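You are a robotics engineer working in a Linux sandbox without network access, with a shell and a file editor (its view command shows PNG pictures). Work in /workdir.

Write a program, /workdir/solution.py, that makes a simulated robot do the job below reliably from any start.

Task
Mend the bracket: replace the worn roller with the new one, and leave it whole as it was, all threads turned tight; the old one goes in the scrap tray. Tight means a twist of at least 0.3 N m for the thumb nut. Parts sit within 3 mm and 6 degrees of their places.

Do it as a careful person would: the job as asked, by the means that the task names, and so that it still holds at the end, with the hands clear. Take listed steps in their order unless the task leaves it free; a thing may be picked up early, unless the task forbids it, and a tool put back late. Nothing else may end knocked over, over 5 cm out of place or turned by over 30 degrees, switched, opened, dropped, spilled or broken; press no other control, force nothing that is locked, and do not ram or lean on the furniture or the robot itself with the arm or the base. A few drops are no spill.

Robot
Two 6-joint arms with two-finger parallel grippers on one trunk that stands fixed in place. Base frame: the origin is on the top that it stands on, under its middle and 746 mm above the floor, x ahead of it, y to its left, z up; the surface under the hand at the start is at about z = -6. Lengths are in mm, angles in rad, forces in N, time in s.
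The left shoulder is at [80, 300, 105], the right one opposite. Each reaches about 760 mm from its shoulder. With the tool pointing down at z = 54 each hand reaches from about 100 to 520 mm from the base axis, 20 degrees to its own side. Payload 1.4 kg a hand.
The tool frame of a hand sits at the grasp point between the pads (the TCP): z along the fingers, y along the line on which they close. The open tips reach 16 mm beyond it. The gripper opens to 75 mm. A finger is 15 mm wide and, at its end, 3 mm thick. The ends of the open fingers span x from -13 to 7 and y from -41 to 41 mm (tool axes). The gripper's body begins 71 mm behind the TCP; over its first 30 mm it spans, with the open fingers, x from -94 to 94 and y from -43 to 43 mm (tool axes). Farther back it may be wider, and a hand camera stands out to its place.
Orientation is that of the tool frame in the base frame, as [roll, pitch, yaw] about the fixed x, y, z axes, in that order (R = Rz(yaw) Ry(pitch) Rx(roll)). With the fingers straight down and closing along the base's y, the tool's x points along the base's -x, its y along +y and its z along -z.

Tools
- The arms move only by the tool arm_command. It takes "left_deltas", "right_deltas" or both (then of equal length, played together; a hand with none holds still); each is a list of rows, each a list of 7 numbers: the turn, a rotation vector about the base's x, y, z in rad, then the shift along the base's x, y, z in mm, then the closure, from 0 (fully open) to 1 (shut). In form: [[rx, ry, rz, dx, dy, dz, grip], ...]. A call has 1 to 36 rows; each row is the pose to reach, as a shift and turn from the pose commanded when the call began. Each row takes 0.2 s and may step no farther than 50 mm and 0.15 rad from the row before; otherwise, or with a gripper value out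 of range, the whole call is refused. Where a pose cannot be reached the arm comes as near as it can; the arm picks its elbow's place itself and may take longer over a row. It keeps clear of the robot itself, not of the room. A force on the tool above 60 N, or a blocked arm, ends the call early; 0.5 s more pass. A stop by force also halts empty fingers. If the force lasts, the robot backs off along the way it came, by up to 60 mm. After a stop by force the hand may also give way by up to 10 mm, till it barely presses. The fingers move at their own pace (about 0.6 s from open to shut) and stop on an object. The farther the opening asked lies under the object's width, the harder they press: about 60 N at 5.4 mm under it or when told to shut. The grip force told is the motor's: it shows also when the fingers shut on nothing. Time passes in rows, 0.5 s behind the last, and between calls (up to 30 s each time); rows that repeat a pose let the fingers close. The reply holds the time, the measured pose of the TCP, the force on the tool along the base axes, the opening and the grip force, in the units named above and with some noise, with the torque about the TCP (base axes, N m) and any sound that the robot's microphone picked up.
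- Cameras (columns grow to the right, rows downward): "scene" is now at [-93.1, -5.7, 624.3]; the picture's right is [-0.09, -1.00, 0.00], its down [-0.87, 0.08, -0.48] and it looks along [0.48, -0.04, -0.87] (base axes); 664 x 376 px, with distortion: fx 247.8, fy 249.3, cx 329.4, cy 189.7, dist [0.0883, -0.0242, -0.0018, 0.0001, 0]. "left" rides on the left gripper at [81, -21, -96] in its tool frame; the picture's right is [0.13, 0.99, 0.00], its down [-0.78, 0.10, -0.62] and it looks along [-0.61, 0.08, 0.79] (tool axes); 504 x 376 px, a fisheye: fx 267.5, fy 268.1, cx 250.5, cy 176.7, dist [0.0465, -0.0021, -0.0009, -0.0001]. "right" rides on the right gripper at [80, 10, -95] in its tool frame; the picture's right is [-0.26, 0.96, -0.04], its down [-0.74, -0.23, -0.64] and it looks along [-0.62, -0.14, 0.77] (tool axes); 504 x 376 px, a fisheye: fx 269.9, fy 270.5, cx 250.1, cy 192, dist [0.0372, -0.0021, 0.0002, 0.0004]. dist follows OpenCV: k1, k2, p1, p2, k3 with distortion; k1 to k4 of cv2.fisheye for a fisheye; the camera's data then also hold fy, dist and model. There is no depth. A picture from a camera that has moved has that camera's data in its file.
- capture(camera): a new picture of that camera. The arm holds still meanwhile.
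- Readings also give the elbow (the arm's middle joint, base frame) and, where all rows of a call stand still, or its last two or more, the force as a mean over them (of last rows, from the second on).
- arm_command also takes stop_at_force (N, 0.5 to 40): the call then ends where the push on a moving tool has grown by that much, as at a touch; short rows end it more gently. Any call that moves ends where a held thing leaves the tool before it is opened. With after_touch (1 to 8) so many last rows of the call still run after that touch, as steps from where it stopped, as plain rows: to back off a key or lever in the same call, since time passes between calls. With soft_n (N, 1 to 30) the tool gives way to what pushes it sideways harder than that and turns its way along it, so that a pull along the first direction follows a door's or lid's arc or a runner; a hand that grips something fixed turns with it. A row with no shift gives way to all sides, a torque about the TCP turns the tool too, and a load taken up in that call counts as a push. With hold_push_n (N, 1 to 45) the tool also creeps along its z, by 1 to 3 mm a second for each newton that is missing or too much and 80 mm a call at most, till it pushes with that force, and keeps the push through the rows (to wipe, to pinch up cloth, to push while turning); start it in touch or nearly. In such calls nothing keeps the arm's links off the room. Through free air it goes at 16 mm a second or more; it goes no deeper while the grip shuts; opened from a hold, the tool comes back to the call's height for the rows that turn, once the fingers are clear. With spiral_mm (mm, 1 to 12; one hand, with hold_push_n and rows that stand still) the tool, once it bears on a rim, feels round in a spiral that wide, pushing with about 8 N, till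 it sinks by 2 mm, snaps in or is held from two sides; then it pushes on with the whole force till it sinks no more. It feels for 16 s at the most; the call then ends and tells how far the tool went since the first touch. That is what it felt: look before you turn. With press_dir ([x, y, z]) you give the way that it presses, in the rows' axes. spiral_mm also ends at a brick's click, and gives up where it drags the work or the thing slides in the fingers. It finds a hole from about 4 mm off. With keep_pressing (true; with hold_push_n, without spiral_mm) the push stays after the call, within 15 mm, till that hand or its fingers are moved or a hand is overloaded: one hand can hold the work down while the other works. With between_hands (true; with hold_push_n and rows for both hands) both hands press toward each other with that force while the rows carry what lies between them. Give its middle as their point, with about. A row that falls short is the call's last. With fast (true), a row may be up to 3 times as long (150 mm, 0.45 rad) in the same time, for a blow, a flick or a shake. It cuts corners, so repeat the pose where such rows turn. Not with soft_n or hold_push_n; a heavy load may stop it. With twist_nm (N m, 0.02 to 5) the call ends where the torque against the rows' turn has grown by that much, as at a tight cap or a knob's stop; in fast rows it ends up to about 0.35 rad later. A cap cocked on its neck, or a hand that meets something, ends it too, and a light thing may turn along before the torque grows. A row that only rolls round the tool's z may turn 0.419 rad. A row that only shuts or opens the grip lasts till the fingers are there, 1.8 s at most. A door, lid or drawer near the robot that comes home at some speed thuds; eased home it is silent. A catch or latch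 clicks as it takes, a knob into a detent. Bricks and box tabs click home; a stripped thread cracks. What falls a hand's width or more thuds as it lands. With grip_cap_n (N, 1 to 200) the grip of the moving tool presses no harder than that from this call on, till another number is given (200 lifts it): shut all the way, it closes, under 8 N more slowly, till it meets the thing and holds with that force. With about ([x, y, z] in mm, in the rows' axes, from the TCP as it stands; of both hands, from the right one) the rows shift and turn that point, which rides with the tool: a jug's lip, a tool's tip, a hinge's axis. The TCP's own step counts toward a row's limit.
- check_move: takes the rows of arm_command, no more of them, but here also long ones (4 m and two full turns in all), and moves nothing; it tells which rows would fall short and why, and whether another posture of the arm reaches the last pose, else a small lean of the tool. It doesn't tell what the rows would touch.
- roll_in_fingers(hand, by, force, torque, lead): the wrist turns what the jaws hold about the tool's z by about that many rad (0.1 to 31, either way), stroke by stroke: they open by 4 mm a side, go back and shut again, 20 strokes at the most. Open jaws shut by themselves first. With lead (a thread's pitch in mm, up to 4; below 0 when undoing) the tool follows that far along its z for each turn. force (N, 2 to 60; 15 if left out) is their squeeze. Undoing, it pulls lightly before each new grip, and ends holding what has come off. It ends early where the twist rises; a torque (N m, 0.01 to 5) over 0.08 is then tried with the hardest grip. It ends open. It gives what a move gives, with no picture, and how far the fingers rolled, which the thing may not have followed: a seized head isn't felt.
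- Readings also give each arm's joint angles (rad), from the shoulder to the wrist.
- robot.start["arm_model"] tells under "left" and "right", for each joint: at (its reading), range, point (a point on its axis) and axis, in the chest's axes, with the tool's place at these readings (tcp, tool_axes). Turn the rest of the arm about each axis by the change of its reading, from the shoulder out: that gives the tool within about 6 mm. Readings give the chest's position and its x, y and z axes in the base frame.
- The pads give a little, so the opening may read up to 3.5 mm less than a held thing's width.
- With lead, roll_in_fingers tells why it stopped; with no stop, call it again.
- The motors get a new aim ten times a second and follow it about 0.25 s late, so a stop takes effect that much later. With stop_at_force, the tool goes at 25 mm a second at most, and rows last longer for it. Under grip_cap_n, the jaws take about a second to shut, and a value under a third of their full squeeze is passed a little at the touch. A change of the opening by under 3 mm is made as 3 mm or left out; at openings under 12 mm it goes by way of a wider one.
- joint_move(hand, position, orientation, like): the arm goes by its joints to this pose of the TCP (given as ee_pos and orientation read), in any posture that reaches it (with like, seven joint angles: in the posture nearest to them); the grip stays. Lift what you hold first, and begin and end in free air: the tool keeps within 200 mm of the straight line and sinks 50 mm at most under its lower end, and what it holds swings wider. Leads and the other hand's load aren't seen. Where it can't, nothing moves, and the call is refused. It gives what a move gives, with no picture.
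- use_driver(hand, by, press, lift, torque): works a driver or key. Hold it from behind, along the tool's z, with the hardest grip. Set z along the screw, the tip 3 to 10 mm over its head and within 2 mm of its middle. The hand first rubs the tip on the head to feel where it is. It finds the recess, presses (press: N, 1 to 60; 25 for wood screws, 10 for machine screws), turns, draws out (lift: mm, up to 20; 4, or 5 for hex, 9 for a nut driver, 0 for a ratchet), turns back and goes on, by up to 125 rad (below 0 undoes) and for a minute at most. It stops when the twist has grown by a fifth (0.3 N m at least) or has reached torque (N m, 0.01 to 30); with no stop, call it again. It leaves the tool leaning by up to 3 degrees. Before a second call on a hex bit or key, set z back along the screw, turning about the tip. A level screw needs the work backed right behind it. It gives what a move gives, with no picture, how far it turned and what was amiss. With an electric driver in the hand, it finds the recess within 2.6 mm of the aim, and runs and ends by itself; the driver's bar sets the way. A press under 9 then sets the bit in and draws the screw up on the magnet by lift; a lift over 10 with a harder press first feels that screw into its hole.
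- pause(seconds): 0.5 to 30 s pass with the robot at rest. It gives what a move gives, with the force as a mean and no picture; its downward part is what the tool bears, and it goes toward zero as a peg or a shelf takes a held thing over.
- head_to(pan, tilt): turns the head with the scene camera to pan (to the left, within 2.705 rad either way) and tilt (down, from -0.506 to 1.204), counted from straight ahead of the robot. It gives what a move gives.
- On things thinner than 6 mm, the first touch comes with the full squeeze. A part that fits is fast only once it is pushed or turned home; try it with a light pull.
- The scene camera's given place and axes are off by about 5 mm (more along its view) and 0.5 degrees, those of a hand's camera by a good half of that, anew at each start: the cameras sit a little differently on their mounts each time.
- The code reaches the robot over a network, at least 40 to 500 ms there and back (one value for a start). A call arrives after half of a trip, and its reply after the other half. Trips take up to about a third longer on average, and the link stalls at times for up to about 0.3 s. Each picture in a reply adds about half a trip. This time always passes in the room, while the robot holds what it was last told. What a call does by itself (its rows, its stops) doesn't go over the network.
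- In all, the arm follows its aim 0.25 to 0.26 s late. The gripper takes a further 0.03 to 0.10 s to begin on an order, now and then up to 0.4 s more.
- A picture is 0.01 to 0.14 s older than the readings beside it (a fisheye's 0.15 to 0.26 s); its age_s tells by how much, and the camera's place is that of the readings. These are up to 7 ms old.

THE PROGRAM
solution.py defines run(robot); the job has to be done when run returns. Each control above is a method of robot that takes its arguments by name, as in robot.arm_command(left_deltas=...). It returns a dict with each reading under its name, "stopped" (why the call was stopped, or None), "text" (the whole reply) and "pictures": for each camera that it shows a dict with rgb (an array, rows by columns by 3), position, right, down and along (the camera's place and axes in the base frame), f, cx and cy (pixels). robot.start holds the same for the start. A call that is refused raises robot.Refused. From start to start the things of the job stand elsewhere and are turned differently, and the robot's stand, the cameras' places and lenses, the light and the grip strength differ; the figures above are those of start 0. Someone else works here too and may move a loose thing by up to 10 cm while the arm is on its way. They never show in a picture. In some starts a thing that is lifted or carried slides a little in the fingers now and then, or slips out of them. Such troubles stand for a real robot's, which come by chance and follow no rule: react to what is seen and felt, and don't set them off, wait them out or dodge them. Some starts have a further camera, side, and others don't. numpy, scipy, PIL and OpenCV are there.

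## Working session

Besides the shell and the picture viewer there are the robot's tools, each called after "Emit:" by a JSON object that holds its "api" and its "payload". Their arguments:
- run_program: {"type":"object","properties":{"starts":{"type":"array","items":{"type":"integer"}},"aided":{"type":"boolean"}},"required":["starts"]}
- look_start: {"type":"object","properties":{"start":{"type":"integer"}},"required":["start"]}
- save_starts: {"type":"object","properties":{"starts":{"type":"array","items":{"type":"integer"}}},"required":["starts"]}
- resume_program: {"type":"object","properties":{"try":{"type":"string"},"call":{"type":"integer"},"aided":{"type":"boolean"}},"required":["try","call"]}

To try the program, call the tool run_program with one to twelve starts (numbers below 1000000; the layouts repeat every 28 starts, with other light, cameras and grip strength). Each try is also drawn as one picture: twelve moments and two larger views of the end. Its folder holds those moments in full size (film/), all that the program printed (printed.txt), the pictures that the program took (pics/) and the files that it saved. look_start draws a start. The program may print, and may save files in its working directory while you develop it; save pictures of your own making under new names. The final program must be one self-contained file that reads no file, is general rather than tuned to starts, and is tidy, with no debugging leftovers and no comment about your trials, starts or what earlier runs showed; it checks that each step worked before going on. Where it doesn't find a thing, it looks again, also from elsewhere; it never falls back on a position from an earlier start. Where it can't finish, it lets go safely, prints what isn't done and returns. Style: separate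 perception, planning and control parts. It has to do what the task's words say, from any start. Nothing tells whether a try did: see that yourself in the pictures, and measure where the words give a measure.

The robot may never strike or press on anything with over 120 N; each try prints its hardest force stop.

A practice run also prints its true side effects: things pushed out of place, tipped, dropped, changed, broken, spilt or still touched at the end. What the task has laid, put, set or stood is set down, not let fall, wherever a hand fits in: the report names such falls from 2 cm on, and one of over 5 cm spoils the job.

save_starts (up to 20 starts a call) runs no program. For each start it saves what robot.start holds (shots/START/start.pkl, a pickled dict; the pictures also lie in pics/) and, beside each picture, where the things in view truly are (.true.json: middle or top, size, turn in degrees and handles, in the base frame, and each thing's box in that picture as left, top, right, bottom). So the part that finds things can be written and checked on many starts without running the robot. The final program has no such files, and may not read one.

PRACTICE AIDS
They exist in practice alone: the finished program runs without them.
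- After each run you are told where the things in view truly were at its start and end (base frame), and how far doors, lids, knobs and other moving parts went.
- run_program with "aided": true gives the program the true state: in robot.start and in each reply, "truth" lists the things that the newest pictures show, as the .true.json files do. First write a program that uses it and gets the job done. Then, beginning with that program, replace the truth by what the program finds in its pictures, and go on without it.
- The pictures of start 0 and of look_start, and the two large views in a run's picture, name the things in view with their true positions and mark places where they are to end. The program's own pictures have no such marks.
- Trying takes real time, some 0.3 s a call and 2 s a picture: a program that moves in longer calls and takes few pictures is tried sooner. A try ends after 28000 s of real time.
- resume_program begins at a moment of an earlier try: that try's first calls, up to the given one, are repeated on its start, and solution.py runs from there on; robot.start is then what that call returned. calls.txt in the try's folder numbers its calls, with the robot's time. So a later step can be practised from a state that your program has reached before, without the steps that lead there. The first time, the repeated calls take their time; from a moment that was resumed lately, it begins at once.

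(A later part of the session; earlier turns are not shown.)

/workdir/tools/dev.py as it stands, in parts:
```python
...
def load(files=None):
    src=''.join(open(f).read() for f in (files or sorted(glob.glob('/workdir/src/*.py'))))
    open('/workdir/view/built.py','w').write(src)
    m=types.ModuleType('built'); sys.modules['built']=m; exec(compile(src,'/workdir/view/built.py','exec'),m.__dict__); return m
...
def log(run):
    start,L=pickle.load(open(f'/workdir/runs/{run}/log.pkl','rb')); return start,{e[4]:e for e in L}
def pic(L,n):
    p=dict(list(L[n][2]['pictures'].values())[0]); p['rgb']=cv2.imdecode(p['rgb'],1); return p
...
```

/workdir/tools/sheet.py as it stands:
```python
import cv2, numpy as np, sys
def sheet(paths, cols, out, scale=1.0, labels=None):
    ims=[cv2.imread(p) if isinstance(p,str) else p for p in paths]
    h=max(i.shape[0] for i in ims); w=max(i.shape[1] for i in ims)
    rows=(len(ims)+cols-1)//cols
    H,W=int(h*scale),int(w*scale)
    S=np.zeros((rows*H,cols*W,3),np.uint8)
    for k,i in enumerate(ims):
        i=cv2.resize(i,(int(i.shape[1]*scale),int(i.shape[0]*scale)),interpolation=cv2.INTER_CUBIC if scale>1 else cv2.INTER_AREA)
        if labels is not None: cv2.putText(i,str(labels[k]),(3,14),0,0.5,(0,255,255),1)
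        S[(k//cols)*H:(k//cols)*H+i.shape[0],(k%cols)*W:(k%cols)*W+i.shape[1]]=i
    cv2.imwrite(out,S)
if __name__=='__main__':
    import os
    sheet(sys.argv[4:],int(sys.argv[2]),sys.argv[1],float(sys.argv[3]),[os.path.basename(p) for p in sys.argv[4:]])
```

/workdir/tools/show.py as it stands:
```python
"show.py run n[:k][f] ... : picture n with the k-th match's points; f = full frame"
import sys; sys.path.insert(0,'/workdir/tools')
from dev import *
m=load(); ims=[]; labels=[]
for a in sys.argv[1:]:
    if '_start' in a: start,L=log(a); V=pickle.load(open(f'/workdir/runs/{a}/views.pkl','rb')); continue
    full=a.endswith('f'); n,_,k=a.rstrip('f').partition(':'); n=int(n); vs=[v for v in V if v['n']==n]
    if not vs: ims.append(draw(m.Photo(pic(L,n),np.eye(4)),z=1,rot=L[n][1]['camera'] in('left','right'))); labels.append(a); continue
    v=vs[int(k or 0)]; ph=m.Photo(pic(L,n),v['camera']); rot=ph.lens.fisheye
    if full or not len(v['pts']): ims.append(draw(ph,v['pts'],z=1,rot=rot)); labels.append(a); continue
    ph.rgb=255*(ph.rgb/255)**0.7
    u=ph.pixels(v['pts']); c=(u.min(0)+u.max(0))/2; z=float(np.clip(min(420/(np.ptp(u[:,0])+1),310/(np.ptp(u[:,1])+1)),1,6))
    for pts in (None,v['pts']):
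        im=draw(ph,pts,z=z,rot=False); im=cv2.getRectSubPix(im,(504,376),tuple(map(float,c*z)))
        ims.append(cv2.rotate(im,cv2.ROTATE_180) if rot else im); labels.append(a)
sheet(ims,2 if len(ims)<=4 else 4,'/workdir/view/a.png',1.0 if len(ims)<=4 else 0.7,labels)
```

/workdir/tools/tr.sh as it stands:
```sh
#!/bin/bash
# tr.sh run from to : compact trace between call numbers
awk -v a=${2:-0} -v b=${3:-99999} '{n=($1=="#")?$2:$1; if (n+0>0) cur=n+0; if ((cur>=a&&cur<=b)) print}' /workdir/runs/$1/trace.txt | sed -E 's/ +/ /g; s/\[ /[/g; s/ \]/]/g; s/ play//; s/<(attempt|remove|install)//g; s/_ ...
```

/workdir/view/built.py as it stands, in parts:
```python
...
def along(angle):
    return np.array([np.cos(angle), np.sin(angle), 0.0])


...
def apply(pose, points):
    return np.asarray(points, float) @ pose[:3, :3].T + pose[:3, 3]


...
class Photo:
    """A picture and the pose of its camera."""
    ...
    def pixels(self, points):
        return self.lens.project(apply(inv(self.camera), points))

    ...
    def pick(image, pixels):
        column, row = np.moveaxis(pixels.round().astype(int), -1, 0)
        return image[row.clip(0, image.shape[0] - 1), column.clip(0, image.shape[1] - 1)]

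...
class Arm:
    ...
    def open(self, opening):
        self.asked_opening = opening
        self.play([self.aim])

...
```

```bash
cd /workdir; for r in 104 39 43; do echo "== $r"; l=$(grep -n "didn't stay" runs/021_start$r/trace.txt | head -1 | cut -d: -f1); n=$(sed -n "$((l-1))p" runs/021_start$r/trace.txt | awk '{print $1}'); echo call $n; tools/tr.sh 021_start$r $((n-8)) $n | head -16; done; echo == 36; n=$(grep '== step 9 ' runs/021_start36/trace.txt | sed -E 's/.* call ([0-9]+).*/\1/');  tools/tr.sh 021_start36 $((n-6)) $n | head
```

```text
== 104
call 526
 518 match [gauge<set_down] n=122 q=0.60 [0.4 0.2 -0. 0.3 0. -0.]
 518 gauge True l tips [-401. -14.2 29.9] F [1.8, -0.7, -1.7] Tz -0.01 g 21.8 o 50.9 part [-401.2 -14.4 16.8]
 519 [move<set_down<lay_in_tray] l tips [-402.3 -13.8 19.5] F [-1.1, -0.2, -1.6] Tz 0.03 g 21.9 o 50.9 part [-402.6 -13.9 6.4]
 520 [settle<set_down<lay_in_tray] l tips [-401. -13.9 21.3] F [1.4, -0.7, -2.4] Tz 0.0 g 22.0 o 50.9 part [-401.3 -14. 8.1]
 521 [settle<set_down<lay_in_tray] l tips [-399.9 -11.7 25.4] F [2.2, -0.1, -1.3] Tz -0.04 g 22.4 o 50.9 part [-400.2 -11.6 12.2]
 522 [move<set_down<lay_in_tray] l tips [-400. -13.8 15.6] F [2.0, -0.6, 1.4] Tz -0.01 g 22.4 o 50.9 part [-400.3 -13.7 2.5]
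 523 [move<set_down<lay_in_tray] l tips [-400.1 -13.8 15.8] F [1.7, 0.3, -0.7] Tz 0.02 g 21.7 o 50.9 part [-400.4 -13.8 2.6]
 524 [open<let_go<release] l tips [-400.2 -12.5 17.8] F [0.5, -0.4, 1.3] Tz 0.01 g 0.1 o 67.6
 525 [move<set_down<lay_in_tray] l tips [-401.6 -11.6 69.1] F [2.9, -0.2, 1.5] Tz 0.05 g 0.1 o 67.6
 526 match [fit<refit] n=142 q=0.63 [0.7 -0.5 -0.1 0. -0. 0.]
 526 match [fit<fits] n=142 q=0.17 [1. 8.6 0.7 -0. -0. 0.]
 526 match [fit<fits] n=142 q=0.15 [-15.3 3.1 -0.1 -0. -0. -0.]
 526 match [fit<fits] n=142 q=0.13 [0.7 1.3 0.3 4.5 -0. 0.6]
 526 match [fit<fits] n=142 q=0.15 [-4.8 1.2 -1. 4.1 0. -0.3]
 526 match [fit<fits] n=142 q=0.10 [-1.2 -7.3 -1. 12.4 0. -28.7]
 526 match [fit<fits] n=142 q=0.14 [0.3 2.7 -0.5 -0.5 0. 3.2]
== 39
call 512
 504 [move<lay_in_tray<scrap] l tips [-317.6 162.1 145.2] F [-0.8, 0.9, -1.3] Tz -0.01 g 23.0 o 51.8 part [-316.5 164. 132.6]
 505 [move<set_down<lay_in_tray] l tips [-317.5 166. 35.8] F [-0.7, 0.3, -0.4] Tz 0.03 g 23.2 o 51.8 part [-317.1 166.6 23.1]
 506 match [gauge<set_down] n=117 q=0.93 [-0.4 0. 1. -0.3 0.7 0.]
 506 gauge True l tips [-317. 166.2 35.5] F [-0.7, 0.3, -0.4] Tz 0.03 g 23.2 o 51.8 part [-316.8 166.6 23.6]
 507 [move<set_down<lay_in_tray] l tips [-316.7 165.4 22.2] F [2.7, -0.4, -0.2] Tz -0.02 g 22.6 o 51.8 part [-316.4 165.9 10.3]
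 508 [move<set_down<lay_in_tray] l tips [-317.7 165.1 16.5] F [1.0, -0.4, 4.1] Tz 0.0 g 22.3 o 51.8 part [-317.4 165.7 4.7]
 509 [move<set_down<lay_in_tray] l tips [-317.7 165. 16.6] F [-0.6, 0.8, 2.1] Tz -0.03 g 23.2 o 51.8 part [-317.5 165.6 4.8]
 510 [open<let_go<release] l tips [-318. 164.6 14.8] F [-0.6, -0.4, 1.0] Tz -0.02 g 0.1 o 67.8
 511 [move<set_down<lay_in_tray] l tips [-318. 163.2 56.2] F [2.5, -0.2, -0.5] Tz -0.03 g 0.1 o 67.8
 512 match [fit<refit] n=142 q=0.61 [0.2 0.2 0.9 0. -0. 0.]
 512 match [fit<fits] n=142 q=0.60 [-1.5 1.8 1.3 0. -0. 0.]
 512 match [fit<fits] n=60 q=0.18 [-9.6 2.2 -0.7 1.5 0. 19.3]
 512 match [fit<fits] n=142 q=0.26 [2. -2.1 0. -3.6 -0. 24.1]
 512 match [fit<fits] n=142 q=0.29 [1.7 -0.7 1.1 13.1 -0. 5.8]
 512 match [fit<fits] n=142 q=0.30 [0. -1.2 0.7 11.9 -0. -33.7]
 512 match [fit<fits] n=142 q=0.17 [8.4 -0.2 -0.2 9.2 -0. -17.3]
== 43
call 434
 426 [move<lay_in_tray<scrap] l tips [-332.8 -197.9 151.] F [1.7, 0.3, 0.5] Tz -0.02 g 21.2 o 50.6 part [-333.6 -197.6 137.5]
 427 [move<set_down<lay_in_tray] l tips [-332.7 -197.8 36.7] F [-0.3, -0.1, -0.1] Tz 0.01 g 21.4 o 50.6 part [-332.9 -198. 23.2]
 428 match [gauge<set_down] n=119 q=0.95 [-0.4 -0.3 0. -0.8 0.4 0.]
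 428 gauge True l tips [-333.2 -198.2 36.8] F [-0.3, -0.1, -0.1] Tz 0.01 g 21.4 o 50.6 part [-333. -198.6 23.2]
 429 [move<set_down<lay_in_tray] l tips [-333.6 -196.9 26.] F [1.2, 0.9, 0.3] Tz 0.0 g 20.9 o 50.6 part [-333.6 -197.3 12.5]
 430 [move<set_down<lay_in_tray] l tips [-333.5 -197.2 18.6] F [0.6, -0.2, 2.8] Tz 0.04 g 21.1 o 50.6 part [-333.5 -197.6 5.1]
 431 [move<set_down<lay_in_tray] l tips [-333.9 -197.7 18.9] F [1.0, 0.4, 1.9] Tz 0.0 g 21.4 o 50.6 part [-333.8 -198.1 5.4]
 432 [open<let_go<release] l tips [-333.9 -197.8 17.8] F [-0.1, 0.4, 0.3] Tz -0.01 g 0.1 o 67.8
 433 [move<set_down<lay_in_tray] l tips [-332.3 -199.4 60.2] F [-3.5, 0.0, -0.4] Tz -0.01 g 0.1 o 67.8
 434 match [fit<refit] n=142 q=0.56 [0.3 1. 0.6 0. -0. 0.]
 434 match [fit<fits] n=142 q=0.57 [0.9 -0.1 1.1 0. -0. 0.]
 434 match [fit<fits] n=73 q=0.33 [-8.8 17.9 -0.6 -0. 0. 0.]
 434 match [fit<fits] n=142 q=0.20 [-3.7 5.7 -0.1 0. -0. 0.]
 434 match [fit<fits] n=81 q=0.30 [-2.3 14.2 0.5 -0. -0. 0.]
 434 match [fit<fits] n=60 q=0.17 [-8. 1.3 -0.6 -3.5 -0. 2.]
 434 match [fit<fits] n=142 q=0.30 [3.5 -2.3 1.9 13.5 0. 28.8]
== 36
 432 [settle<set_down<lay_in_tray] l tips [-447.1 105.4 22.] F [0.7, -0.9, 0.3] Tz -0.02 g 21.0 o 50.8 part [-448.5 106.4 9.1]
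 433 [settle<set_down<lay_in_tray] l tips [-447.3 105.7 23.4] F [-0.4, 0.3, -0.7] Tz -0.01 g 20.7 o 50.8 part [-448.7 106.7 10.5]
 434 [move<set_down<lay_in_tray] l tips [-446. 107. 18.5] F [3.2, 0.0, 3.7] Tz -0.01 g 20.9 o 50.8 part [-447.4 108. 5.6]
 435 [move<set_down<lay_in_tray] l tips [-445.7 107. 18.7] F [3.1, 0.2, 1.6] Tz -0.02 g 20.4 o 50.8 part [-447.1 108. 5.8]
 436 [open<let_go<release] l tips [-446.4 105.6 15.6] F [0.6, 0.6, 0.6] Tz 0.0 g 0.0 o 67.9
 437 [move<set_down<lay_in_tray] l tips [-446.9 105.7 65.9] F [-3.6, 0.0, -0.7] Tz 0.01 g 0.0 o 67.9
 438 match [fit<refit] n=142 q=0.75 [0.3 0.1 -0.1 0. 0. 0.]
 438 spot worn roller True [506.1 272.1 5.]
== step 9 fit the new roller call 438 t 824.1 size 0.9293 bracket [387.66 -139.26 -92.49]
```

```bash
cd /workdir && python tools/show.py 021_start104 526 021_start39 512 021_start43 434 021_start36 438
```

```text
(no output)
```

View /workdir/view/a.png

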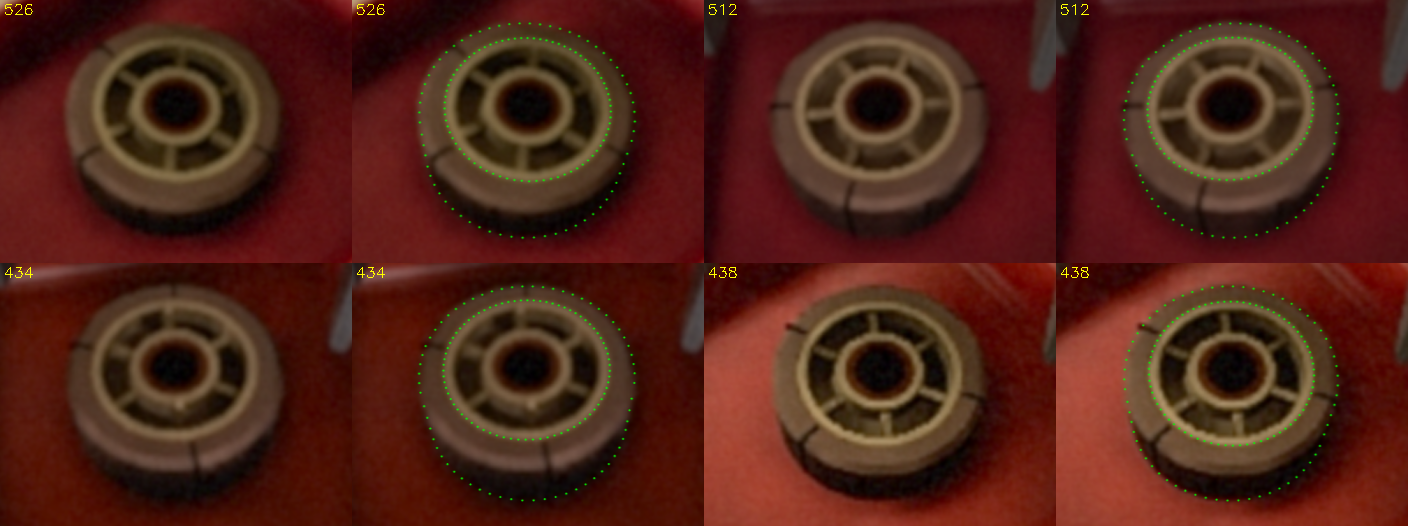

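```bash
cd /workdir && cat > tools/why.sh <<'E'
#!/bin/bash
# why.sh run pattern [calls before] [nth] : the trace before a trouble, without the fits
l=$(grep -n "$2" /workdir/runs/$1/trace.txt | grep -v '   #' | sed -n "${4:-1}p" | cut -d: -f1)
n=$(head -$l /workdir/runs/$1/trace.txt | awk '$1+0>0{n=$1} END{print n}')
/workdir/tools/tr.sh $1 $((n-${3:-8})) $n | grep -v 'fit<fits'
E
chmod +x tools/why.sh; ERR=1 W=220 tools/why.sh 021_start104 "hand's way" 8; echo; ERR=1 W=220 tools/why.sh 021_start104 "hand's way" 4 3; echo; tools/why.sh 021_start39 "arm's reach" 6; echo;  tools/why.sh 021_start39 "arm's reach" 3 2; echo; ERR=1 W=220 tools/why.sh 021_start36 "missed the axle" 17
```

```text
 674 [travel<lay_in_tray<scrap] l tips [-402.2 -13.9 149.5] err [-1.3 1.6 2.9 178.9 -156.4 -1.9] F [-1.7, 0.2, -1.8] Tz -0.04 g 21.7 o 51.3 part [-403.3 -10.5 136.8]
 676 [move<lay_in_tray<scrap] l tips [-400.3 -12.9 148.3] err [-1.2 1.2 4. 182.1 -151.9 1.8] F [4.1, -0.2, 1.0] Tz -0.05 g 21.4 o 51.3 part [-401.4 -9.4 135.6]
 677 [move<set_down<lay_in_tray] l tips [-402.7 -0.9 43.3] err [-8.9 -7.1 -6.1 44.1 -37. -0.1] F [-2.3, 1.5, 2.7] Tz 0.0 g 21.1 o 51.3 part [-403.4 0.2 30.2]
 678 match [gauge<set_down] n=125 q=0.96 [-0.4 -0.1 0.3 0.1 1.2 0.]
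 678 gauge True l tips [-402.3 -2.8 40.9] err [-7.7 -5.8 -3.9 35.4 -31.7 0.2] F [-2.3, 1.5, 2.7] Tz 0.0 g 21.1 o 51.3 part [-402.6 -1.9 28.]
 679 [move<set_down<lay_in_tray] l tips [-401.1 -3.2 40.1] err [-6.7 -6.2 -14.2 39.3 -32. -0.8] F [3.6, 0.5, 7.6] Tz -0.05 g 20.9 o 51.3 part [-401.6 -2.1 27.2]
 680 [settle<set_down<lay_in_tray] l tips [-400.7 -4.9 39.1] err [-5.5 -5.1 -13.3 41. -29.2 -6.] F [2.0, 0.1, 8.6] Tz -0.04 g 20.8 o 51.3 part [-401.2 -3.8 26.2]
 681 [settle<set_down<lay_in_tray] l tips [-400.7 -5.4 39.5] err [-5.3 -4.6 -13.7 36.4 -34.2 -1.7] F [4.2, 0.1, 8.8] Tz 0.0 g 20.9 o 51.3 part [-401.3 -4.4 26.6]
 682 [settle<set_down<lay_in_tray] l tips [-400.5 -6.1 39.2] err [-4.7 -4.2 -13.4 36.3 -32.2 -1.8] F [2.2, 0.6, 7.6] Tz -0.02 g 21.0 o 51.3 part [-401. -5.1 26.3]
While trying to put the worn roller in the scrap tray: something is in the left hand's way

 697 match [gauge<set_down] n=124 q=1.00 [-1.4 0.1 0.3 0.7 4.4 0.]
 697 gauge True l tips [-404.3 10.4 42.] err [3. -1.8 -5.2 -6.2 -194.9 2.7] F [2.1, -1.2, 4.5] Tz -0.03 g 21.2 o 51.3 part [-404.6 11.9 29.5]
 698 [move<set_down<lay_in_tray] l tips [-404.8 11.3 40.9] err [1. -1.6 -15.6 -3.1 -107.7 -1.1] F [-2.2, 1.0, 5.0] Tz 0.03 g 20.9 o 51.3 part [-404.8 12.7 28.4]
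 699 [settle<set_down<lay_in_tray] l tips [-404.3 13.7 37.6] err [-0.9 -2.3 -12.3 1.6 -114.2 5.9] F [-4.8, 0.2, 5.0] Tz 0.02 g 21.0 o 51.3 part [-404.3 15.2 25.1]
 700 [settle<set_down<lay_in_tray] l tips [-404.9 14.1 37.5] err [-1.2 -1.8 -12.1 2.8 -105.3 4.1] F [-6.0, 0.7, 5.6] Tz 0.02 g 20.4 o 51.3 part [-404.9 15.4 25.]
 701 [settle<set_down<lay_in_tray] l tips [-404.9 14.3 37.7] err [-1.5 -1.8 -12.3 2. -101.5 1.1] F [-3.3, 0.4, 5.0] Tz 0.02 g 20.4 o 51.3 part [-404.9 15.7 25.2]
While trying to put the worn roller in the scrap tray: something is in the left hand's way

 550 [travel<look_from<look_at] r tips [267.4 -256. 146.6] F [0.5, 0.3, 0.0] Tz -0.04 g 0.1 o 74.9
 551 spot worn roller True [240.6 -435.5 36.5]
 552 [travel<go_to_rest<make_way] r tips [149.1 -205.9 186.3] F [1.0, -1.1, 0.7] Tz 0.01 g 0.0 o 74.9
 554 [travel<pick_up<fetch] r tips [273.5 -257.5 108.6] F [-0.8, 0.0, 0.8] Tz 0.01 g 0.1 o 74.9
 555 match [fit<refit] n=53 q=0.79 [10.4 -1.5 -0.5 3.9 0. -0.]
 555 spot worn roller True [212.4 -346.4 35.2]
While trying to put the worn roller in the scrap tray: a pose is out of the arm's reach

 554 [travel<pick_up<fetch] r tips [273.5 -257.5 108.6] F [-0.8, 0.0, 0.8] Tz 0.01 g 0.1 o 74.9
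 555 match [fit<refit] n=53 q=0.79 [10.4 -1.5 -0.5 3.9 0. -0.]
 555 spot worn roller True [212.4 -346.4 35.2]
While trying to put the worn roller in the scrap tray: a pose is out of the arm's reach
 557 [travel<go_to_rest<make_way] r tips [149.2 -207.1 186.6] F [-0.1, -0.9, 1.0] Tz 0.0 g 0.1 o 74.9
While trying to put the worn roller in the scrap tray: a pose is out of the arm's reach
While trying to put the worn roller in the scrap tray: a pose is out of the arm's reach
While trying to put the worn roller in the scrap tray: a pose is out of the arm's reach
While trying to put the worn roller in the scrap tray: a pose is out of the arm's reach
Not done: put the worn roller in the scrap tray; fit the new roller; fit the retaining ring; fit the spacer; fit the axle brace; fit the idler arm; fit the bush; fit the bush; fit the thumb 
== step 9 lay down what is held call 561 t 1016.8 size 0.9673 bracket [382.32 -92.56 -68.33]
== step 10 lay down what is held call 561 t 1016.8 size 0.9673 bracket [382.32 -92.56 -68.33]
== step 11 take the hands clear call 561 t 1016.8 size 0.9673 bracket [382.32 -92.56 -68.33]

 538 [open<let_go<release] r tips [-94.6 -0.9 60.2] err [0.2 0.3 -1.4 2.1 -4.7 -1.9] F [-0.5, -0.7, -0.4] Tz 0.02 g 0.1 o 34.4
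 539 [move<travel<hover] r tips [-97.9 2.4 142.2] err [-4.1 0.6 -1.8 3.1 -30.8 0.9] F [-1.7, -0.3, -0.9] Tz 0.01 g 0.0 o 34.4
 540 [travel<hover<look_at_post] r tips [-97.6 2.7 138.7] err [-3.4 0.2 1.4 3.6 -17.9 1.6] F [1.5, 0.3, 0.8] Tz 0.03 g 0.0 o 74.4
 541 match [bracket] n=372 q=0.97 [0.6 0.2 0.4 0. -0. -0.1]
 541 match [match_on_post<height_over_seat] n=36 q=0.83 [-0.2 -0.3 0.2 -0. 0. 0.]
== step 12 fit the axle brace call 541 t 981.5 size 0.9293 bracket [387.41 -138.96 -92.63]
 543 [travel<pick_up<fetch] r tips [376. -221.6 99.6] err [-0.9 -0.3 -3.3 -1.9 -0.1 -3.1] F [0.2, 0.8, -0.1] Tz -0.03 g 0.0 o 74.4
 544 match [fit<refit] n=117 q=0.84 [0.1 0.7 5.6 -2.1 -0.3 0.]
 544 spot axle brace True [166.8 -477.7 22.7]
 545 [move<pick_up<fetch] r tips [375. -221.7 54.9] err [-0.2 -0.2 -2.7 -0.3 -0.4 -0.3] F [0.3, -1.4, 0.5] Tz -0.03 g 0.0 o 54.2
 546 [settle<pick_up<fetch] r tips [375.2 -220.9 53.6] err [-0.1 0.4 -1.3 -1.2 -2.5 -0.7] F [0.4, -0.1, 0.1] Tz -0.02 g 0.1 o 44.6
 547 match [fit<refit] n=117 q=0.81 [0.5 0.2 -3.9 1. 0.6 0.2]
 547 spot axle brace True [166.9 -477.2 18.8]
 548 [move<pick_up<fetch] r tips [373.6 -221.1 48.9] err [0.3 -0.7 -1.1 -1.9 0.7 -2.6] F [-1.4, 1.6, -0.7] Tz 0.02 g 0.0 o 44.6
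 549 [move<pick_up<fetch] r tips [374.3 -221.1 23.9] err [-0. -0.1 -1.1 -4.2 0.5 -1.6] F [0.9, 0.7, 0.0] Tz 0.01 g 0.2 o 44.6
 550 [shut<grip<pick_up] r tips [373.6 -221.4 22.7] err [0.4 -0.8 -0.1 0.8 7.7 -3.4] F [0.5, 0.4, -0.3] Tz 0.0 g 6.6 o 0.0
 551 [open<grip<pick_up] r tips [373.3 -221.1 22.6] err [0.7 -0.7 0. 0.9 8. -5.4] F [-0.7, -0.1, 0.1] Tz 0.01 g 0.0 o 43.4
 552 [shut<grip<pick_up] r tips [373.9 -221. 22.7] err [0.2 -0.3 -0.1 -3.2 2.6 -2.3] F [0.2, 0.5, 0.0] Tz -0.01 g 4.2 o 0.0
 553 [open<grip<pick_up] r tips [373.8 -221.1 22.8] err [0.3 -0.4 -0.2 -3.2 2.2 -0.3] F [0.3, -0.5, 0.3] Tz 0.0 g 0.0 o 43.7
 554 [shut<grip<pick_up] r tips [373.6 -221.2 22.8] err [0.4 -0.6 -0.2 -3.2 2.2 -0.3] F [0.5, -0.6, -0.2] Tz -0.01 g 40.5 o 0.0
 555 [open<grip<pick_up] r tips [373.6 -221.3 22.8] err [0.4 -0.7 -0.2 -3.3 2.3 -0.3] F [0.3, -0.1, 0.8] Tz 0.02 g 0.0 o 43.7
While trying to fit the axle brace: the fingers missed the axle brace
```

```bash
cd /workdir && a=$(grep '== step 14 ' runs/021_start36/trace.txt | sed -E 's/.* call ([0-9]+).*/\1/'); b=$(grep '== step 16 ' runs/021_start36/trace.txt | sed -E 's/.* call ([0-9]+).*/\1/'); W=170 tools/tr.sh 021_start36 $a $b | grep -v ' match \|settle<\|check_move' | head -90
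```

```text
== step 14 fit the bush call 618 t 1101.8 size 0.9294 bracket [387.6 -139.96 -92.66]
 620 [travel<pick_up<fetch] r tips [248.9 -95.5 84.] F [-0.8, 0.4, -0.8] Tz -0.02 g 0.1 o 74.7
 621 spot bush True [288. -366.8 -0.6]
 622 [move<pick_up<fetch] r tips [248.9 -95.6 22.7] F [-1.4, -0.1, 0.0] Tz -0.01 g 0.1 o 36.6
 624 spot bush True [288.1 -367.1 -0.5]
 625 [move<pick_up<fetch] r tips [249.4 -96.2 17.3] F [0.0, -0.1, -0.2] Tz 0.03 g 0.1 o 36.6
 626 [move<pick_up<fetch] r tips [249.9 -95.2 4.8] F [0.2, -1.6, 1.5] Tz 0.05 g 0.1 o 36.6
 # 628 arm_command ['stopped in row 1 (right hand): the held thing left the tool; the commanded pose is now the measured one']
While trying to fit the bush: the right arm was stopped: stopped in row 1 (right hand): the held thing left the tool; the commanded pose is now the measured one
 630 [move<travel<pick_up] r tips [249.1 -97.3 137.] F [-1.1, -0.7, -0.5] Tz 0.03 g 2.3 o 17.4
 # 631 arm_command ['heard: thud']
 631 [travel<pick_up<fetch] r tips [249.8 -95.7 79.6] F [-0.5, 0.5, 0.1] Tz 0.0 g 0.1 o 75.0
 632 spot bush True [287.8 -367.9 -0.7]
 633 [move<pick_up<fetch] r tips [250.1 -95.6 17.] F [1.6, -0.2, -0.3] Tz -0.03 g 0.1 o 53.9
 634 spot bush True [288.2 -368.4 -0.5]
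 635 [move<pick_up<fetch] r tips [250.1 -96. 16.] F [-0.8, 0.0, 0.5] Tz 0.03 g 0.0 o 35.6
 636 [move<pick_up<fetch] r tips [250.7 -94.8 4.2] F [-1.0, -0.3, 0.3] Tz -0.03 g 0.0 o 35.6
 638 [shut<grip<pick_up] r tips [250.9 -96.4 2.] F [0.2, 0.1, -0.2] Tz 0.01 g 1.9 o 18.0
 639 [move<pick_up<fetch] r tips [250.3 -98. 22.1] F [-0.2, 0.5, -1.2] Tz 0.05 g 1.6 o 18.0 part [250.5 -97.2 19.6]
 640 [travel<hover<line_up] r tips [95.6 -0.8 126.3] F [-0.5, -0.1, -0.3] Tz -0.01 g 1.5 o 18.0 part [95.4 0.1 123.8]
 641 gauge True r tips [96. -0.3 126.6] F [-0.5, -0.1, -0.3] Tz -0.01 g 1.5 o 18.0 part [95.9 0.1 123.8]
 642 [move<line_up<put_on_post] r tips [94.4 -0.7 117.] F [-0.5, 0.6, -0.5] Tz 0.02 g 1.5 o 18.0 part [94.3 -0.3 114.2]
 643 gauge True r tips [94.7 -0.7 117.6] F [-0.5, 0.6, -0.5] Tz 0.02 g 1.5 o 18.0 part [94.6 -0.4 114.9]
 644 [move<line_up<put_on_post] r tips [94.6 -0.7 113.7] F [1.1, 0.2, -0.7] Tz 0.06 g 1.3 o 18.0 part [94.6 -0.4 111.]
 647 [move<push_to<slide_down] r tips [95.3 -0.3 110.7] F [0.6, -0.4, 0.1] Tz -0.03 g 1.0 o 18.0 part [95.2 0. 108.]
 648 [push_to<slide_down<put_on_post] r tips [94.9 0.6 108.4] F [0.4, 0.2, 1.7] Tz -0.01 g 1.1 o 18.0 part [94.8 0.8 105.7]
 649 [move<push_to<slide_down] r tips [94.3 -0.1 94.] F [3.0, 0.8, 1.4] Tz 0.03 g 8.2 o 19.2 part [94.2 0.2 91.3]
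 650 [move<push_to<slide_down] r tips [95.1 0.3 88.9] F [1.5, 0.4, 1.4] Tz -0.03 g 10.0 o 19.5 part [95. 0.6 86.2]
 651 [push_to<slide_down<put_on_post] r tips [95.2 0.2 88.5] F [0.1, 0.8, 3.4] Tz 0.0 g 9.7 o 19.5 part [95.1 0.5 85.9]
 652 [move<slide_down<put_on_post] r tips [94.5 -0.1 88.9] F [3.0, -0.1, 3.2] Tz 0.02 g 9.6 o 19.5 part [94.4 0.2 86.2]
 653 [open<let_go<release] r tips [95.3 -0.4 88.4] F [-1.0, 0.1, 0.5] Tz -0.02 g 0.0 o 34.4
 654 [move<travel<hover] r tips [95. -0.5 140.1] F [-1.3, -0.6, -1.5] Tz -0.01 g 0.1 o 34.4
 655 [travel<hover<look_at_post] r tips [94.7 -0.1 140.] F [1.0, 0.0, -0.2] Tz 0.01 g 0.1 o 74.4
== step 15 fit the bush call 656 t 1157.1 size 0.9292 bracket [387.09 -140.21 -92.54]
 658 [travel<pick_up<fetch] r tips [197.8 -109.1 79.9] F [-0.2, 0.7, -0.3] Tz 0.02 g 0.0 o 74.4
 659 spot bush True [276.4 -319.9 -0.8]
 660 [move<pick_up<fetch] r tips [198.6 -109.9 16.2] F [2.0, 0.3, 0.2] Tz -0.03 g 0.1 o 56.4
 661 spot bush True [276.6 -319.8 -0.5]
 662 [move<pick_up<fetch] r tips [198.4 -110.1 16.] F [0.3, 0.3, 0.0] Tz 0.01 g 0.1 o 38.4
 663 [move<pick_up<fetch] r tips [198. -109. 3.5] F [-0.9, -0.5, 0.9] Tz 0.0 g 0.0 o 38.4
 665 [shut<grip<pick_up] r tips [198.2 -111.1 2.6] F [0.7, 0.2, 1.2] Tz 0.0 g 3.0 o 17.7
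 # 666 arm_command ['stopped in row 1 (right hand): the held thing left the tool; the commanded pose is now the measured one']
 667 [open<let_go<play] r tips [197.7 -113.4 6.7] F [-0.5, 0.3, 0.6] Tz 0.02 g 0.1 o 34.7
While trying to fit the bush: the bush slipped out of the fingers
 669 [move<travel<look_from] r tips [198.3 -113.6 137.3] F [0.7, 0.7, -0.4] Tz 0.02 g 0.0 o 34.7
 670 [travel<look_from<look_at] r tips [196.8 -130.4 148.4] F [-0.1, 0.8, -0.5] Tz -0.02 g 0.1 o 74.7
 671 spot bush True [274.7 -318.8 -0.8]
 673 [travel<pick_up<fetch] r tips [197.6 -112.8 80.1] F [0.8, 0.5, 0.2] Tz -0.01 g 0.2 o 74.7
 674 spot bush True [275. -319.4 -1.]
 675 [move<pick_up<fetch] r tips [197.3 -113.7 14.7] F [-2.4, 0.2, -0.6] Tz -0.02 g 0.0 o 44.6
 677 spot bush True [275.2 -319.5 -0.7]
 678 [move<pick_up<fetch] r tips [198.2 -112.6 15.3] F [-0.2, 0.2, -0.5] Tz 0.03 g 0.1 o 35.6
 679 [move<pick_up<fetch] r tips [198.5 -110.4 3.9] F [0.8, 0.4, -0.4] Tz 0.01 g 0.1 o 35.6
 # 683 arm_command ['stopped in row 1 (right hand): the held thing left the tool; the commanded pose is now the measured one']
While trying to fit the bush: the right arm was stopped: stopped in row 1 (right hand): the held thing left the tool; the commanded pose is now the measured one
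 685 [move<travel<pick_up] r tips [196.9 -111.6 138.5] F [0.0, 0.6, -1.0] Tz -0.05 g 5.0 o 16.7
 # 686 arm_command ['heard: thud']
 686 [travel<pick_up<fetch] r tips [197.7 -111.9 79.5] F [2.3, 0.3, 0.2] Tz 0.0 g 0.0 o 74.7
 687 spot bush True [276.6 -319.6 -0.9]
 688 [move<pick_up<fetch] r tips [198.7 -110.1 18.1] F [0.4, 1.0, 0.6] Tz -0.02 g 0.2 o 50.8
 689 spot bush True [276.4 -319.7 -0.8]
 690 [move<pick_up<fetch] r tips [198.2 -110.3 16.6] F [-0.9, -0.4, 0.7] Tz -0.01 g 0.1 o 38.8
 691 [move<pick_up<fetch] r tips [198.3 -110.5 3.7] F [1.0, 0.0, -0.6] Tz -0.01 g 0.0 o 38.8
 # 692 arm_command ['stopped in row 1 (right hand): the held thing left the tool; the commanded pose is now the measured one']
While trying to fit the bush: the right arm was stopped: stopped in row 1 (right hand): the held thing left the tool; the commanded pose is now the measured one
 694 [move<travel<pick_up] r tips [198.1 -112.2 137.5] F [0.3, 0.0, -1.6] Tz -0.02 g 4.4 o 16.7
 # 695 arm_command ['heard: thud']
 695 [travel<pick_up<fetch] r tips [197.7 -108.3 80.7] F [0.4, 0.2, -0.3] Tz 0.0 g 0.0 o 74.7
 696 spot bush True [276.1 -319.4 -1.1]
 697 [move<pick_up<fetch] r tips [198.8 -111.5 15.8] F [1.3, -0.7, -0.4] Tz 0.01 g 0.0 o 49.0
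 698 spot bush True [276. -319.9 -0.7]
 699 [move<pick_up<fetch] r tips [198.4 -111.6 15.5] F [0.8, -0.1, 0.7] Tz -0.02 g 0.1 o 37.2
 700 [move<pick_up<fetch] r tips [198.4 -109.8 4.2] F [-0.3, 0.1, 0.7] Tz 0.01 g 0.0 o 37.2
 # 702 arm_command ['stopped in row 1 (right hand): the held thing left the tool; the commanded pose is now the measured one']
While trying to fit the bush: the right arm was stopped: stopped in row 1 (right hand): the held thing left the tool; the commanded pose is now the measured one
 704 [move<travel<pick_up] r tips [197.4 -113.1 137.] F [-0.5, 0.2, -0.4] Tz 0.03 g 3.0 o 17.7
 # 705 arm_command ['heard: thud']
 705 [travel<pick_up<fetch] r tips [197.3 -110.7 79.6] F [0.1, -0.1, 0.8] Tz 0.01 g 0.2 o 75.0
 706 spot bush True [285.9 -341.9 -0.6]
 708 [move<travel<pick_up] r tips [198. -110.8 137.6] F [-0.6, 0.6, -0.7] Tz -0.03 g 0.0 o 75.0
 709 [travel<pick_up<fetch] r tips [221.7 -99.4 80.7] F [0.6, -0.4, -0.3] Tz -0.04 g 0.1 o 75.0
 710 spot bush True [286.2 -342.4 -0.9]
 711 [move<pick_up<fetch] r tips [221.1 -100. 15.9] F [-0.6, -0.4, -0.2] Tz 0.01 g 0.1 o 52.7
 712 spot bush True [286.5 -341.8 -0.6]
 713 [move<pick_up<fetch] r tips [221.1 -99.7 15.6] F [-0.4, 0.0, 0.6] Tz 0.02 g 0.0 o 37.5
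 714 [move<pick_up<fetch] r tips [221.5 -98.1 3.1] F [-0.3, -0.3, 0.9] Tz 0.0 g 0.0 o 37.5
 715 [shut<grip<pick_up] r tips [221.2 -98.8 2.3] F [0.5, 0.4, -0.9] Tz 0.01 g 2.3 o 17.1
 716 [move<pick_up<fetch] r tips [221.9 -100.6 21.2] F [-0.1, 0.6, -0.5] Tz 0.0 g 2.7 o 17.1 part [221.9 -100.6 18.2]
 717 [travel<hover<line_up] r tips [-94.9 -0.8 123.4] F [-3.4, -2.7, -1.2] Tz 0.01 g 3.0 o 17.1 part [-94.9 -0.8 120.5]
 718 gauge True r tips [-95. -1.1 123.6] F [-3.4, -2.7, -1.2] Tz 0.01 g 3.0 o 17.1 part [-95.6 -0.8 120.1]
```

```bash
cd /workdir && n=$(grep '== step 6 ' runs/021_start36/trace.txt | sed -E 's/.* call ([0-9]+).*/\1/');  tools/tr.sh 021_start36 $((n-6)) $n | head -24; python tools/show.py 021_start36 $n 544; python - <<'E'
import sys; sys.path.insert(0,'/workdir/tools')
from dev import *
s,L=log('021_start36')
for n in (627,628,630,638,665,666,667,683,685,692,702,704):
    r=L[n][2]; print(n,r['time'],round(75*(1-L[n][1]['right_deltas'][-1][-1]),1),r['right_opening'],r['right_grip_force'],r['stopped'])
E
grep -h 'spot' runs/021_*/trace.txt | grep -v worn | awk '{$1="";print}' | grep 'brace\|idler' | head -30; grep -h -B1 'spot' runs/021_*/trace.txt | grep -A1 refit | grep -v '^--' | paste - - | grep -v worn | sed -E 's/.*(n=[0-9]+ q=[0-9.]+).*spot ([a-z]+ ?[a-z]*) .*/\2 \1/' | awk '{k=$1; q=substr($NF,3); if(!(k in mn)||q<mn[k])mn[k]=q; c[k]++; s[k]+=q} END{for(k in c)print k,c[k],mn[k],s[k]/c[k]}'
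```

```text
 304 match [gauge<set_down] n=82 q=1.00 [-2.5 0.5 -1.8 0.3 0.1 0.1]
 304 gauge True r tips [383. -231.4 20.4] F [-0.7, -0.6, -2.3] Tz 0.03 g 44.6 o 27.6 part [469.5 -276.6 18.5 300.7 -189.4 17.]
 305 [move<set_down<lay_aside] r tips [380.6 -231.9 10.6] F [-0.8, -0.2, -1.4] Tz -0.03 g 44.4 o 27.6 part [467. -277.4 8.3 298.5 -189.6 7.6]
 306 [move<set_down<lay_aside] r tips [383.1 -232. 1.9] F [0.3, 0.1, 2.4] Tz 0.02 g 44.6 o 27.6 part [469.5 -277.7 -0. 301.2 -189.5 -1.6]
 307 [move<set_down<lay_aside] r tips [382.8 -231.7 2.] F [0.6, -0.2, 2.3] Tz 0.06 g 45.0 o 27.6 part [469.2 -277.2 0.1 300.7 -189.4 -1.4]
 308 [open<let_go<release] r tips [382.7 -231.4 1.8] F [0.4, -0.5, 2.0] Tz 0.01 g 0.1 o 41.5
 309 [move<set_down<lay_aside] r tips [380.2 -233.3 47.9] F [-0.5, 0.2, -1.5] Tz -0.02 g 0.2 o 41.5
 310 match [fit<refit] n=117 q=0.72 [-0. -0.4 -0.2 0.1 0.5 0.]
 310 match [fit<fits] n=111 q=0.20 [32.7 -6.5 -2.4 0.1 -0.5 -11.]
 310 match [fit<fits] n=138 q=0.13 [5.2 -3.9 -2.7 -0. 0.3 -15.1]
 310 match [fit<fits] n=145 q=0.27 [40.5 17.9 1.9 -0. -0.2 2.7]
 310 match [fit<fits] n=143 q=0.24 [-35.7 -5.4 0.6 -0.1 -0.4 -3.7]
 310 match [fit<fits] n=117 q=0.65 [16.6 -5.5 -1.4 0.1 0.5 4.4]
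 310 match [fit<fits] n=65 q=0.86 [-47.1 8.1 19.4 0.7 0.6 4.2]
 310 match [fit<fits] n=106 q=0.53 [20.8 1.7 1.3 -0.4 -0.1 10.]
 310 match [fit<fits] n=88 q=0.27 [-16. 1.3 -0.9 0. 0.1 12.2]
 310 match [fit<fits] n=116 q=0.56 [19.2 -0.3 -0.7 0.3 0.4 8.3]
 310 match [fit<fits] n=92 q=0.28 [-29.9 4.2 1.1 -0.3 -0.1 5.2]
 310 match [fit<fits] n=117 q=0.35 [19.6 2.5 0.5 0.1 -0. 9.8]
 310 match [fit<fits] n=92 q=0.53 [-9. 5.4 18.4 0.7 1.3 8.3]
 310 match [fit<fits] n=151 q=0.03 [-34.7 9.7 1. -0. -0.2 15.2]
 310 match [fit<fits] n=145 q=0.04 [31.7 -16.3 0.9 -0. 0.1 8.9]
 310 match [fit<fits] n=112 q=0.43 [-1.1 -4.2 -5.7 24.7 8.7 -3.3]
 310 match [fit<fits] n=92 q=0.34 [-30.1 3.7 4.9 55.6 1.3 2.2]
627 1116.5 36.9 36.6 0.0 None
628 1118.8 17.8 17.4 2.1 stopped in row 1 (right hand): the held thing left the tool; the commanded pose is now the measured one
630 1121.6 17.8 17.4 2.3 None
638 1132.5 17.8 18.0 1.9 None
665 1170.3 17.8 17.7 3.0 None
666 1171.2 17.8 17.7 2.8 stopped in row 1 (right hand): the held thing left the tool; the commanded pose is now the measured one
667 1172.4 34.9 34.7 0.1 None
683 1193.5 17.8 16.7 4.7 stopped in row 1 (right hand): the held thing left the tool; the commanded pose is now the measured one
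685 1196.4 17.8 16.7 5.0 None
692 1206.3 17.8 16.7 4.7 stopped in row 1 (right hand): the held thing left the tool; the commanded pose is now the measured one
702 1221.4 17.8 17.7 3.5 stopped in row 1 (right hand): the held thing left the tool; the commanded pose is now the measured one
704 1224.3 17.8 17.7 3.0 None
 spot idler arm True [ 212.3 -309.3 -1.8]
 spot axle brace True [ 323.2 -427.1 1.4]
 spot idler arm True [ 201. -279.9 -0.1]
 spot axle brace True [ 167.2 -478.1 17.1]
 spot axle brace True [ 166.8 -477.7 22.7]
 spot axle brace True [ 166.9 -477.2 18.8]
 spot axle brace True [ 156. -486.9 0.5]
 spot axle brace True [ 157.2 -486.2 2.2]
 spot axle brace True [ 155.1 -488.5 -1. ]
 spot idler arm True [ 201. -280.2 -0.1]
 spot idler arm True [ 201.2 -279.5 -0.9]
 spot idler arm True [ 283.8 -360.7 -0.4]
 spot axle brace True [ 228.2 -389.2 -0.6]
 spot idler arm True [ 285.8 -365.2 0.7]
 spot axle brace True [ 264.6 -246.5 0.8]
spacer 6 0.93 0.96
idler 6 0.91 0.956667
retaining 6 0.95 0.963333
new 2 0.99 0.995
axle 7 0.76 0.861429
bush 22 0.91 0.991818
thumb 12 0.89 0.938333
```

View /workdir/view/a.png

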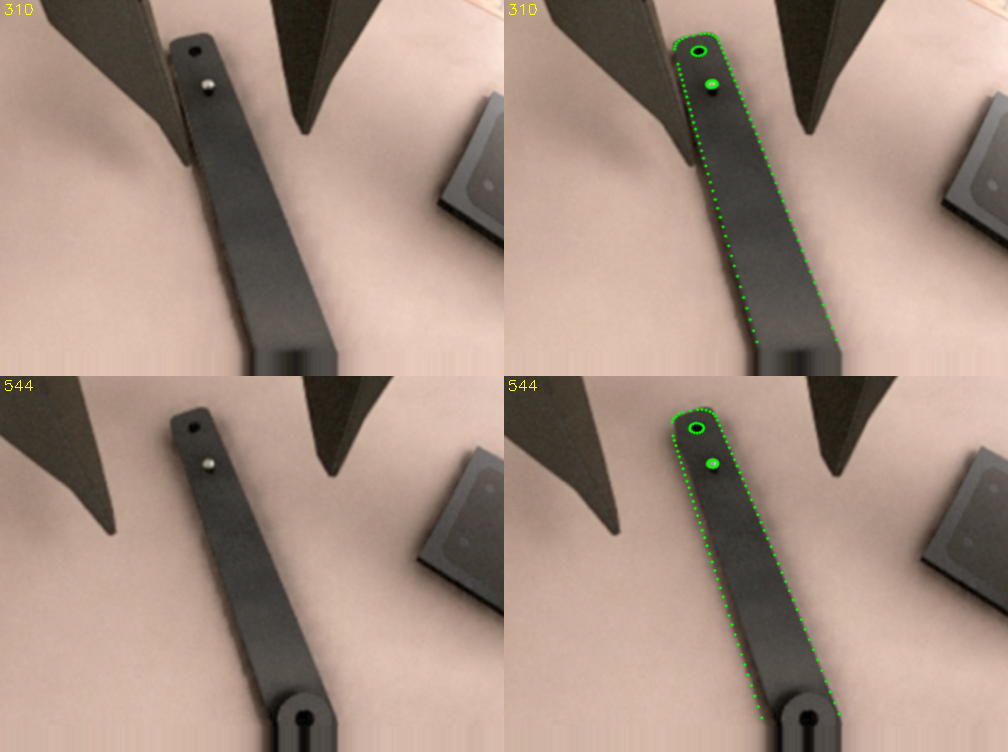

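```bash
cd /workdir && python - <<'E'
import sys,os,re,glob; sys.path.insert(0,'/workdir/tools')
from dev import *
for d in sorted(glob.glob('runs/016_*')+glob.glob('runs/018_*')+glob.glob('runs/020_*')):
    t=open(d+'/trace.txt').read()
    ns=[int(x) for x in re.findall(r'# (\d+) arm_command.*left the tool',t)]
    if not ns: continue
    s,L=log(os.path.basename(d))
    for n in ns:
        side='left' if 'left_deltas' in L[n][1] else 'right'
        pre=max(k for k in L if k<n and side+'_opening' in L[k][2])
        print(d,n,[(L[k][2][side+'_opening'],L[k][2][side+'_grip_force']) for k in (pre,n)],L[n][2]['stopped'][:20],len(L[n][1][side+'_deltas']),re.findall('heard.*',L[n][2]['text']))
m=load()
for run in ['021_start104','021_start36','021_start39','021_start43','020_start32','020_start33','020_start34','020_start35','020_start98','020_start105']:
    s,L=log(run); V=pickle.load(open(f'runs/{run}/views.pkl','rb'))
    calls={int(a):int(b) for a,b in re.findall(r'== step (\d+) .*? call (\d+)',open(f'runs/{run}/trace.txt').read())}
    out=[]
    for v in V:
        if calls[8]<v['n']<=min(calls[10],calls[8]+130) and 'gauge' in v['tag']:
            ph=m.Photo(pic(L,v['n']),v['camera']); pts=m.apply(v['pose'],np.array([m.along(a)*24+m.UP*24 for a in np.arange(0,6.28,0.3)])*v['size'])
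            out.append((L[v['n']][1]['camera'][0],'worn' if v['n']<=calls[9] else 'new',round(float(np.median(np.log(ph.pick(ph.rgb,ph.pixels(pts))+12)@m.BLUE)),2)))
    print(run,out)
E
```

```text
runs/016_start37 634 [(29.0, 46.6), (7.5, 0.2)] stopped in row 22 (r 28 []
runs/016_start51 372 [(23.9, 46.5), (0.5, 0.1)] stopped in row 3 (le 5 []
runs/018_start107 360 [(20.5, 0.0), (7.2, 0.0)] stopped in row 2 (le 4 []
runs/018_start78 654 [(25.2, 44.1), (0.0, 0.1)] stopped in row 3 (ri 3 []
runs/020_start33 412 [(24.6, 45.3), (0.0, 18.1)] stopped in row 4 (ri 4 []
runs/020_start34 966 [(28.2, 45.5), (0.0, 24.4)] stopped in row 4 (ri 34 []
runs/020_start35 545 [(51.7, 22.2), (12.1, 0.1)] stopped in row 4 (le 31 []
runs/020_start35 904 [(20.7, 3.5), (0.0, 30.9)] stopped in row 18 (r 20 ['heard: thud']
021_start104 [('r', 'worn', -0.41), ('l', 'worn', -0.52)]
021_start36 [('r', 'worn', -0.45), ('l', 'worn', -0.48), ('r', 'new', 0.97), ('r', 'new', 0.94)]
021_start39 [('r', 'worn', -0.33), ('l', 'worn', -0.57)]
021_start43 [('r', 'worn', -0.34), ('l', 'worn', -0.63)]
020_start32 [('r', 'worn', -0.18), ('l', 'worn', -0.68), ('r', 'new', 1.22), ('r', 'new', 1.23)]
020_start33 [('r', 'worn', -0.28), ('l', 'worn', -0.48), ('r', 'new', 1.0), ('r', 'new', 0.98)]
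020_start34 [('r', 'worn', -0.48), ('l', 'worn', -0.55), ('r', 'new', 1.0), ('r', 'new', 0.98)]
020_start35 [('r', 'worn', -0.54), ('l', 'worn', -0.7), ('r', 'new', 0.81), ('r', 'new', 0.87)]
020_start98 [('r', 'worn', -0.51), ('l', 'worn', -0.52), ('r', 'new', 1.3), ('r', 'new', 1.33)]
020_start105 [('r', 'worn', -0.79), ('l', 'worn', -0.68), ('r', 'new', 1.15), ('r', 'new', 1.14)]
```

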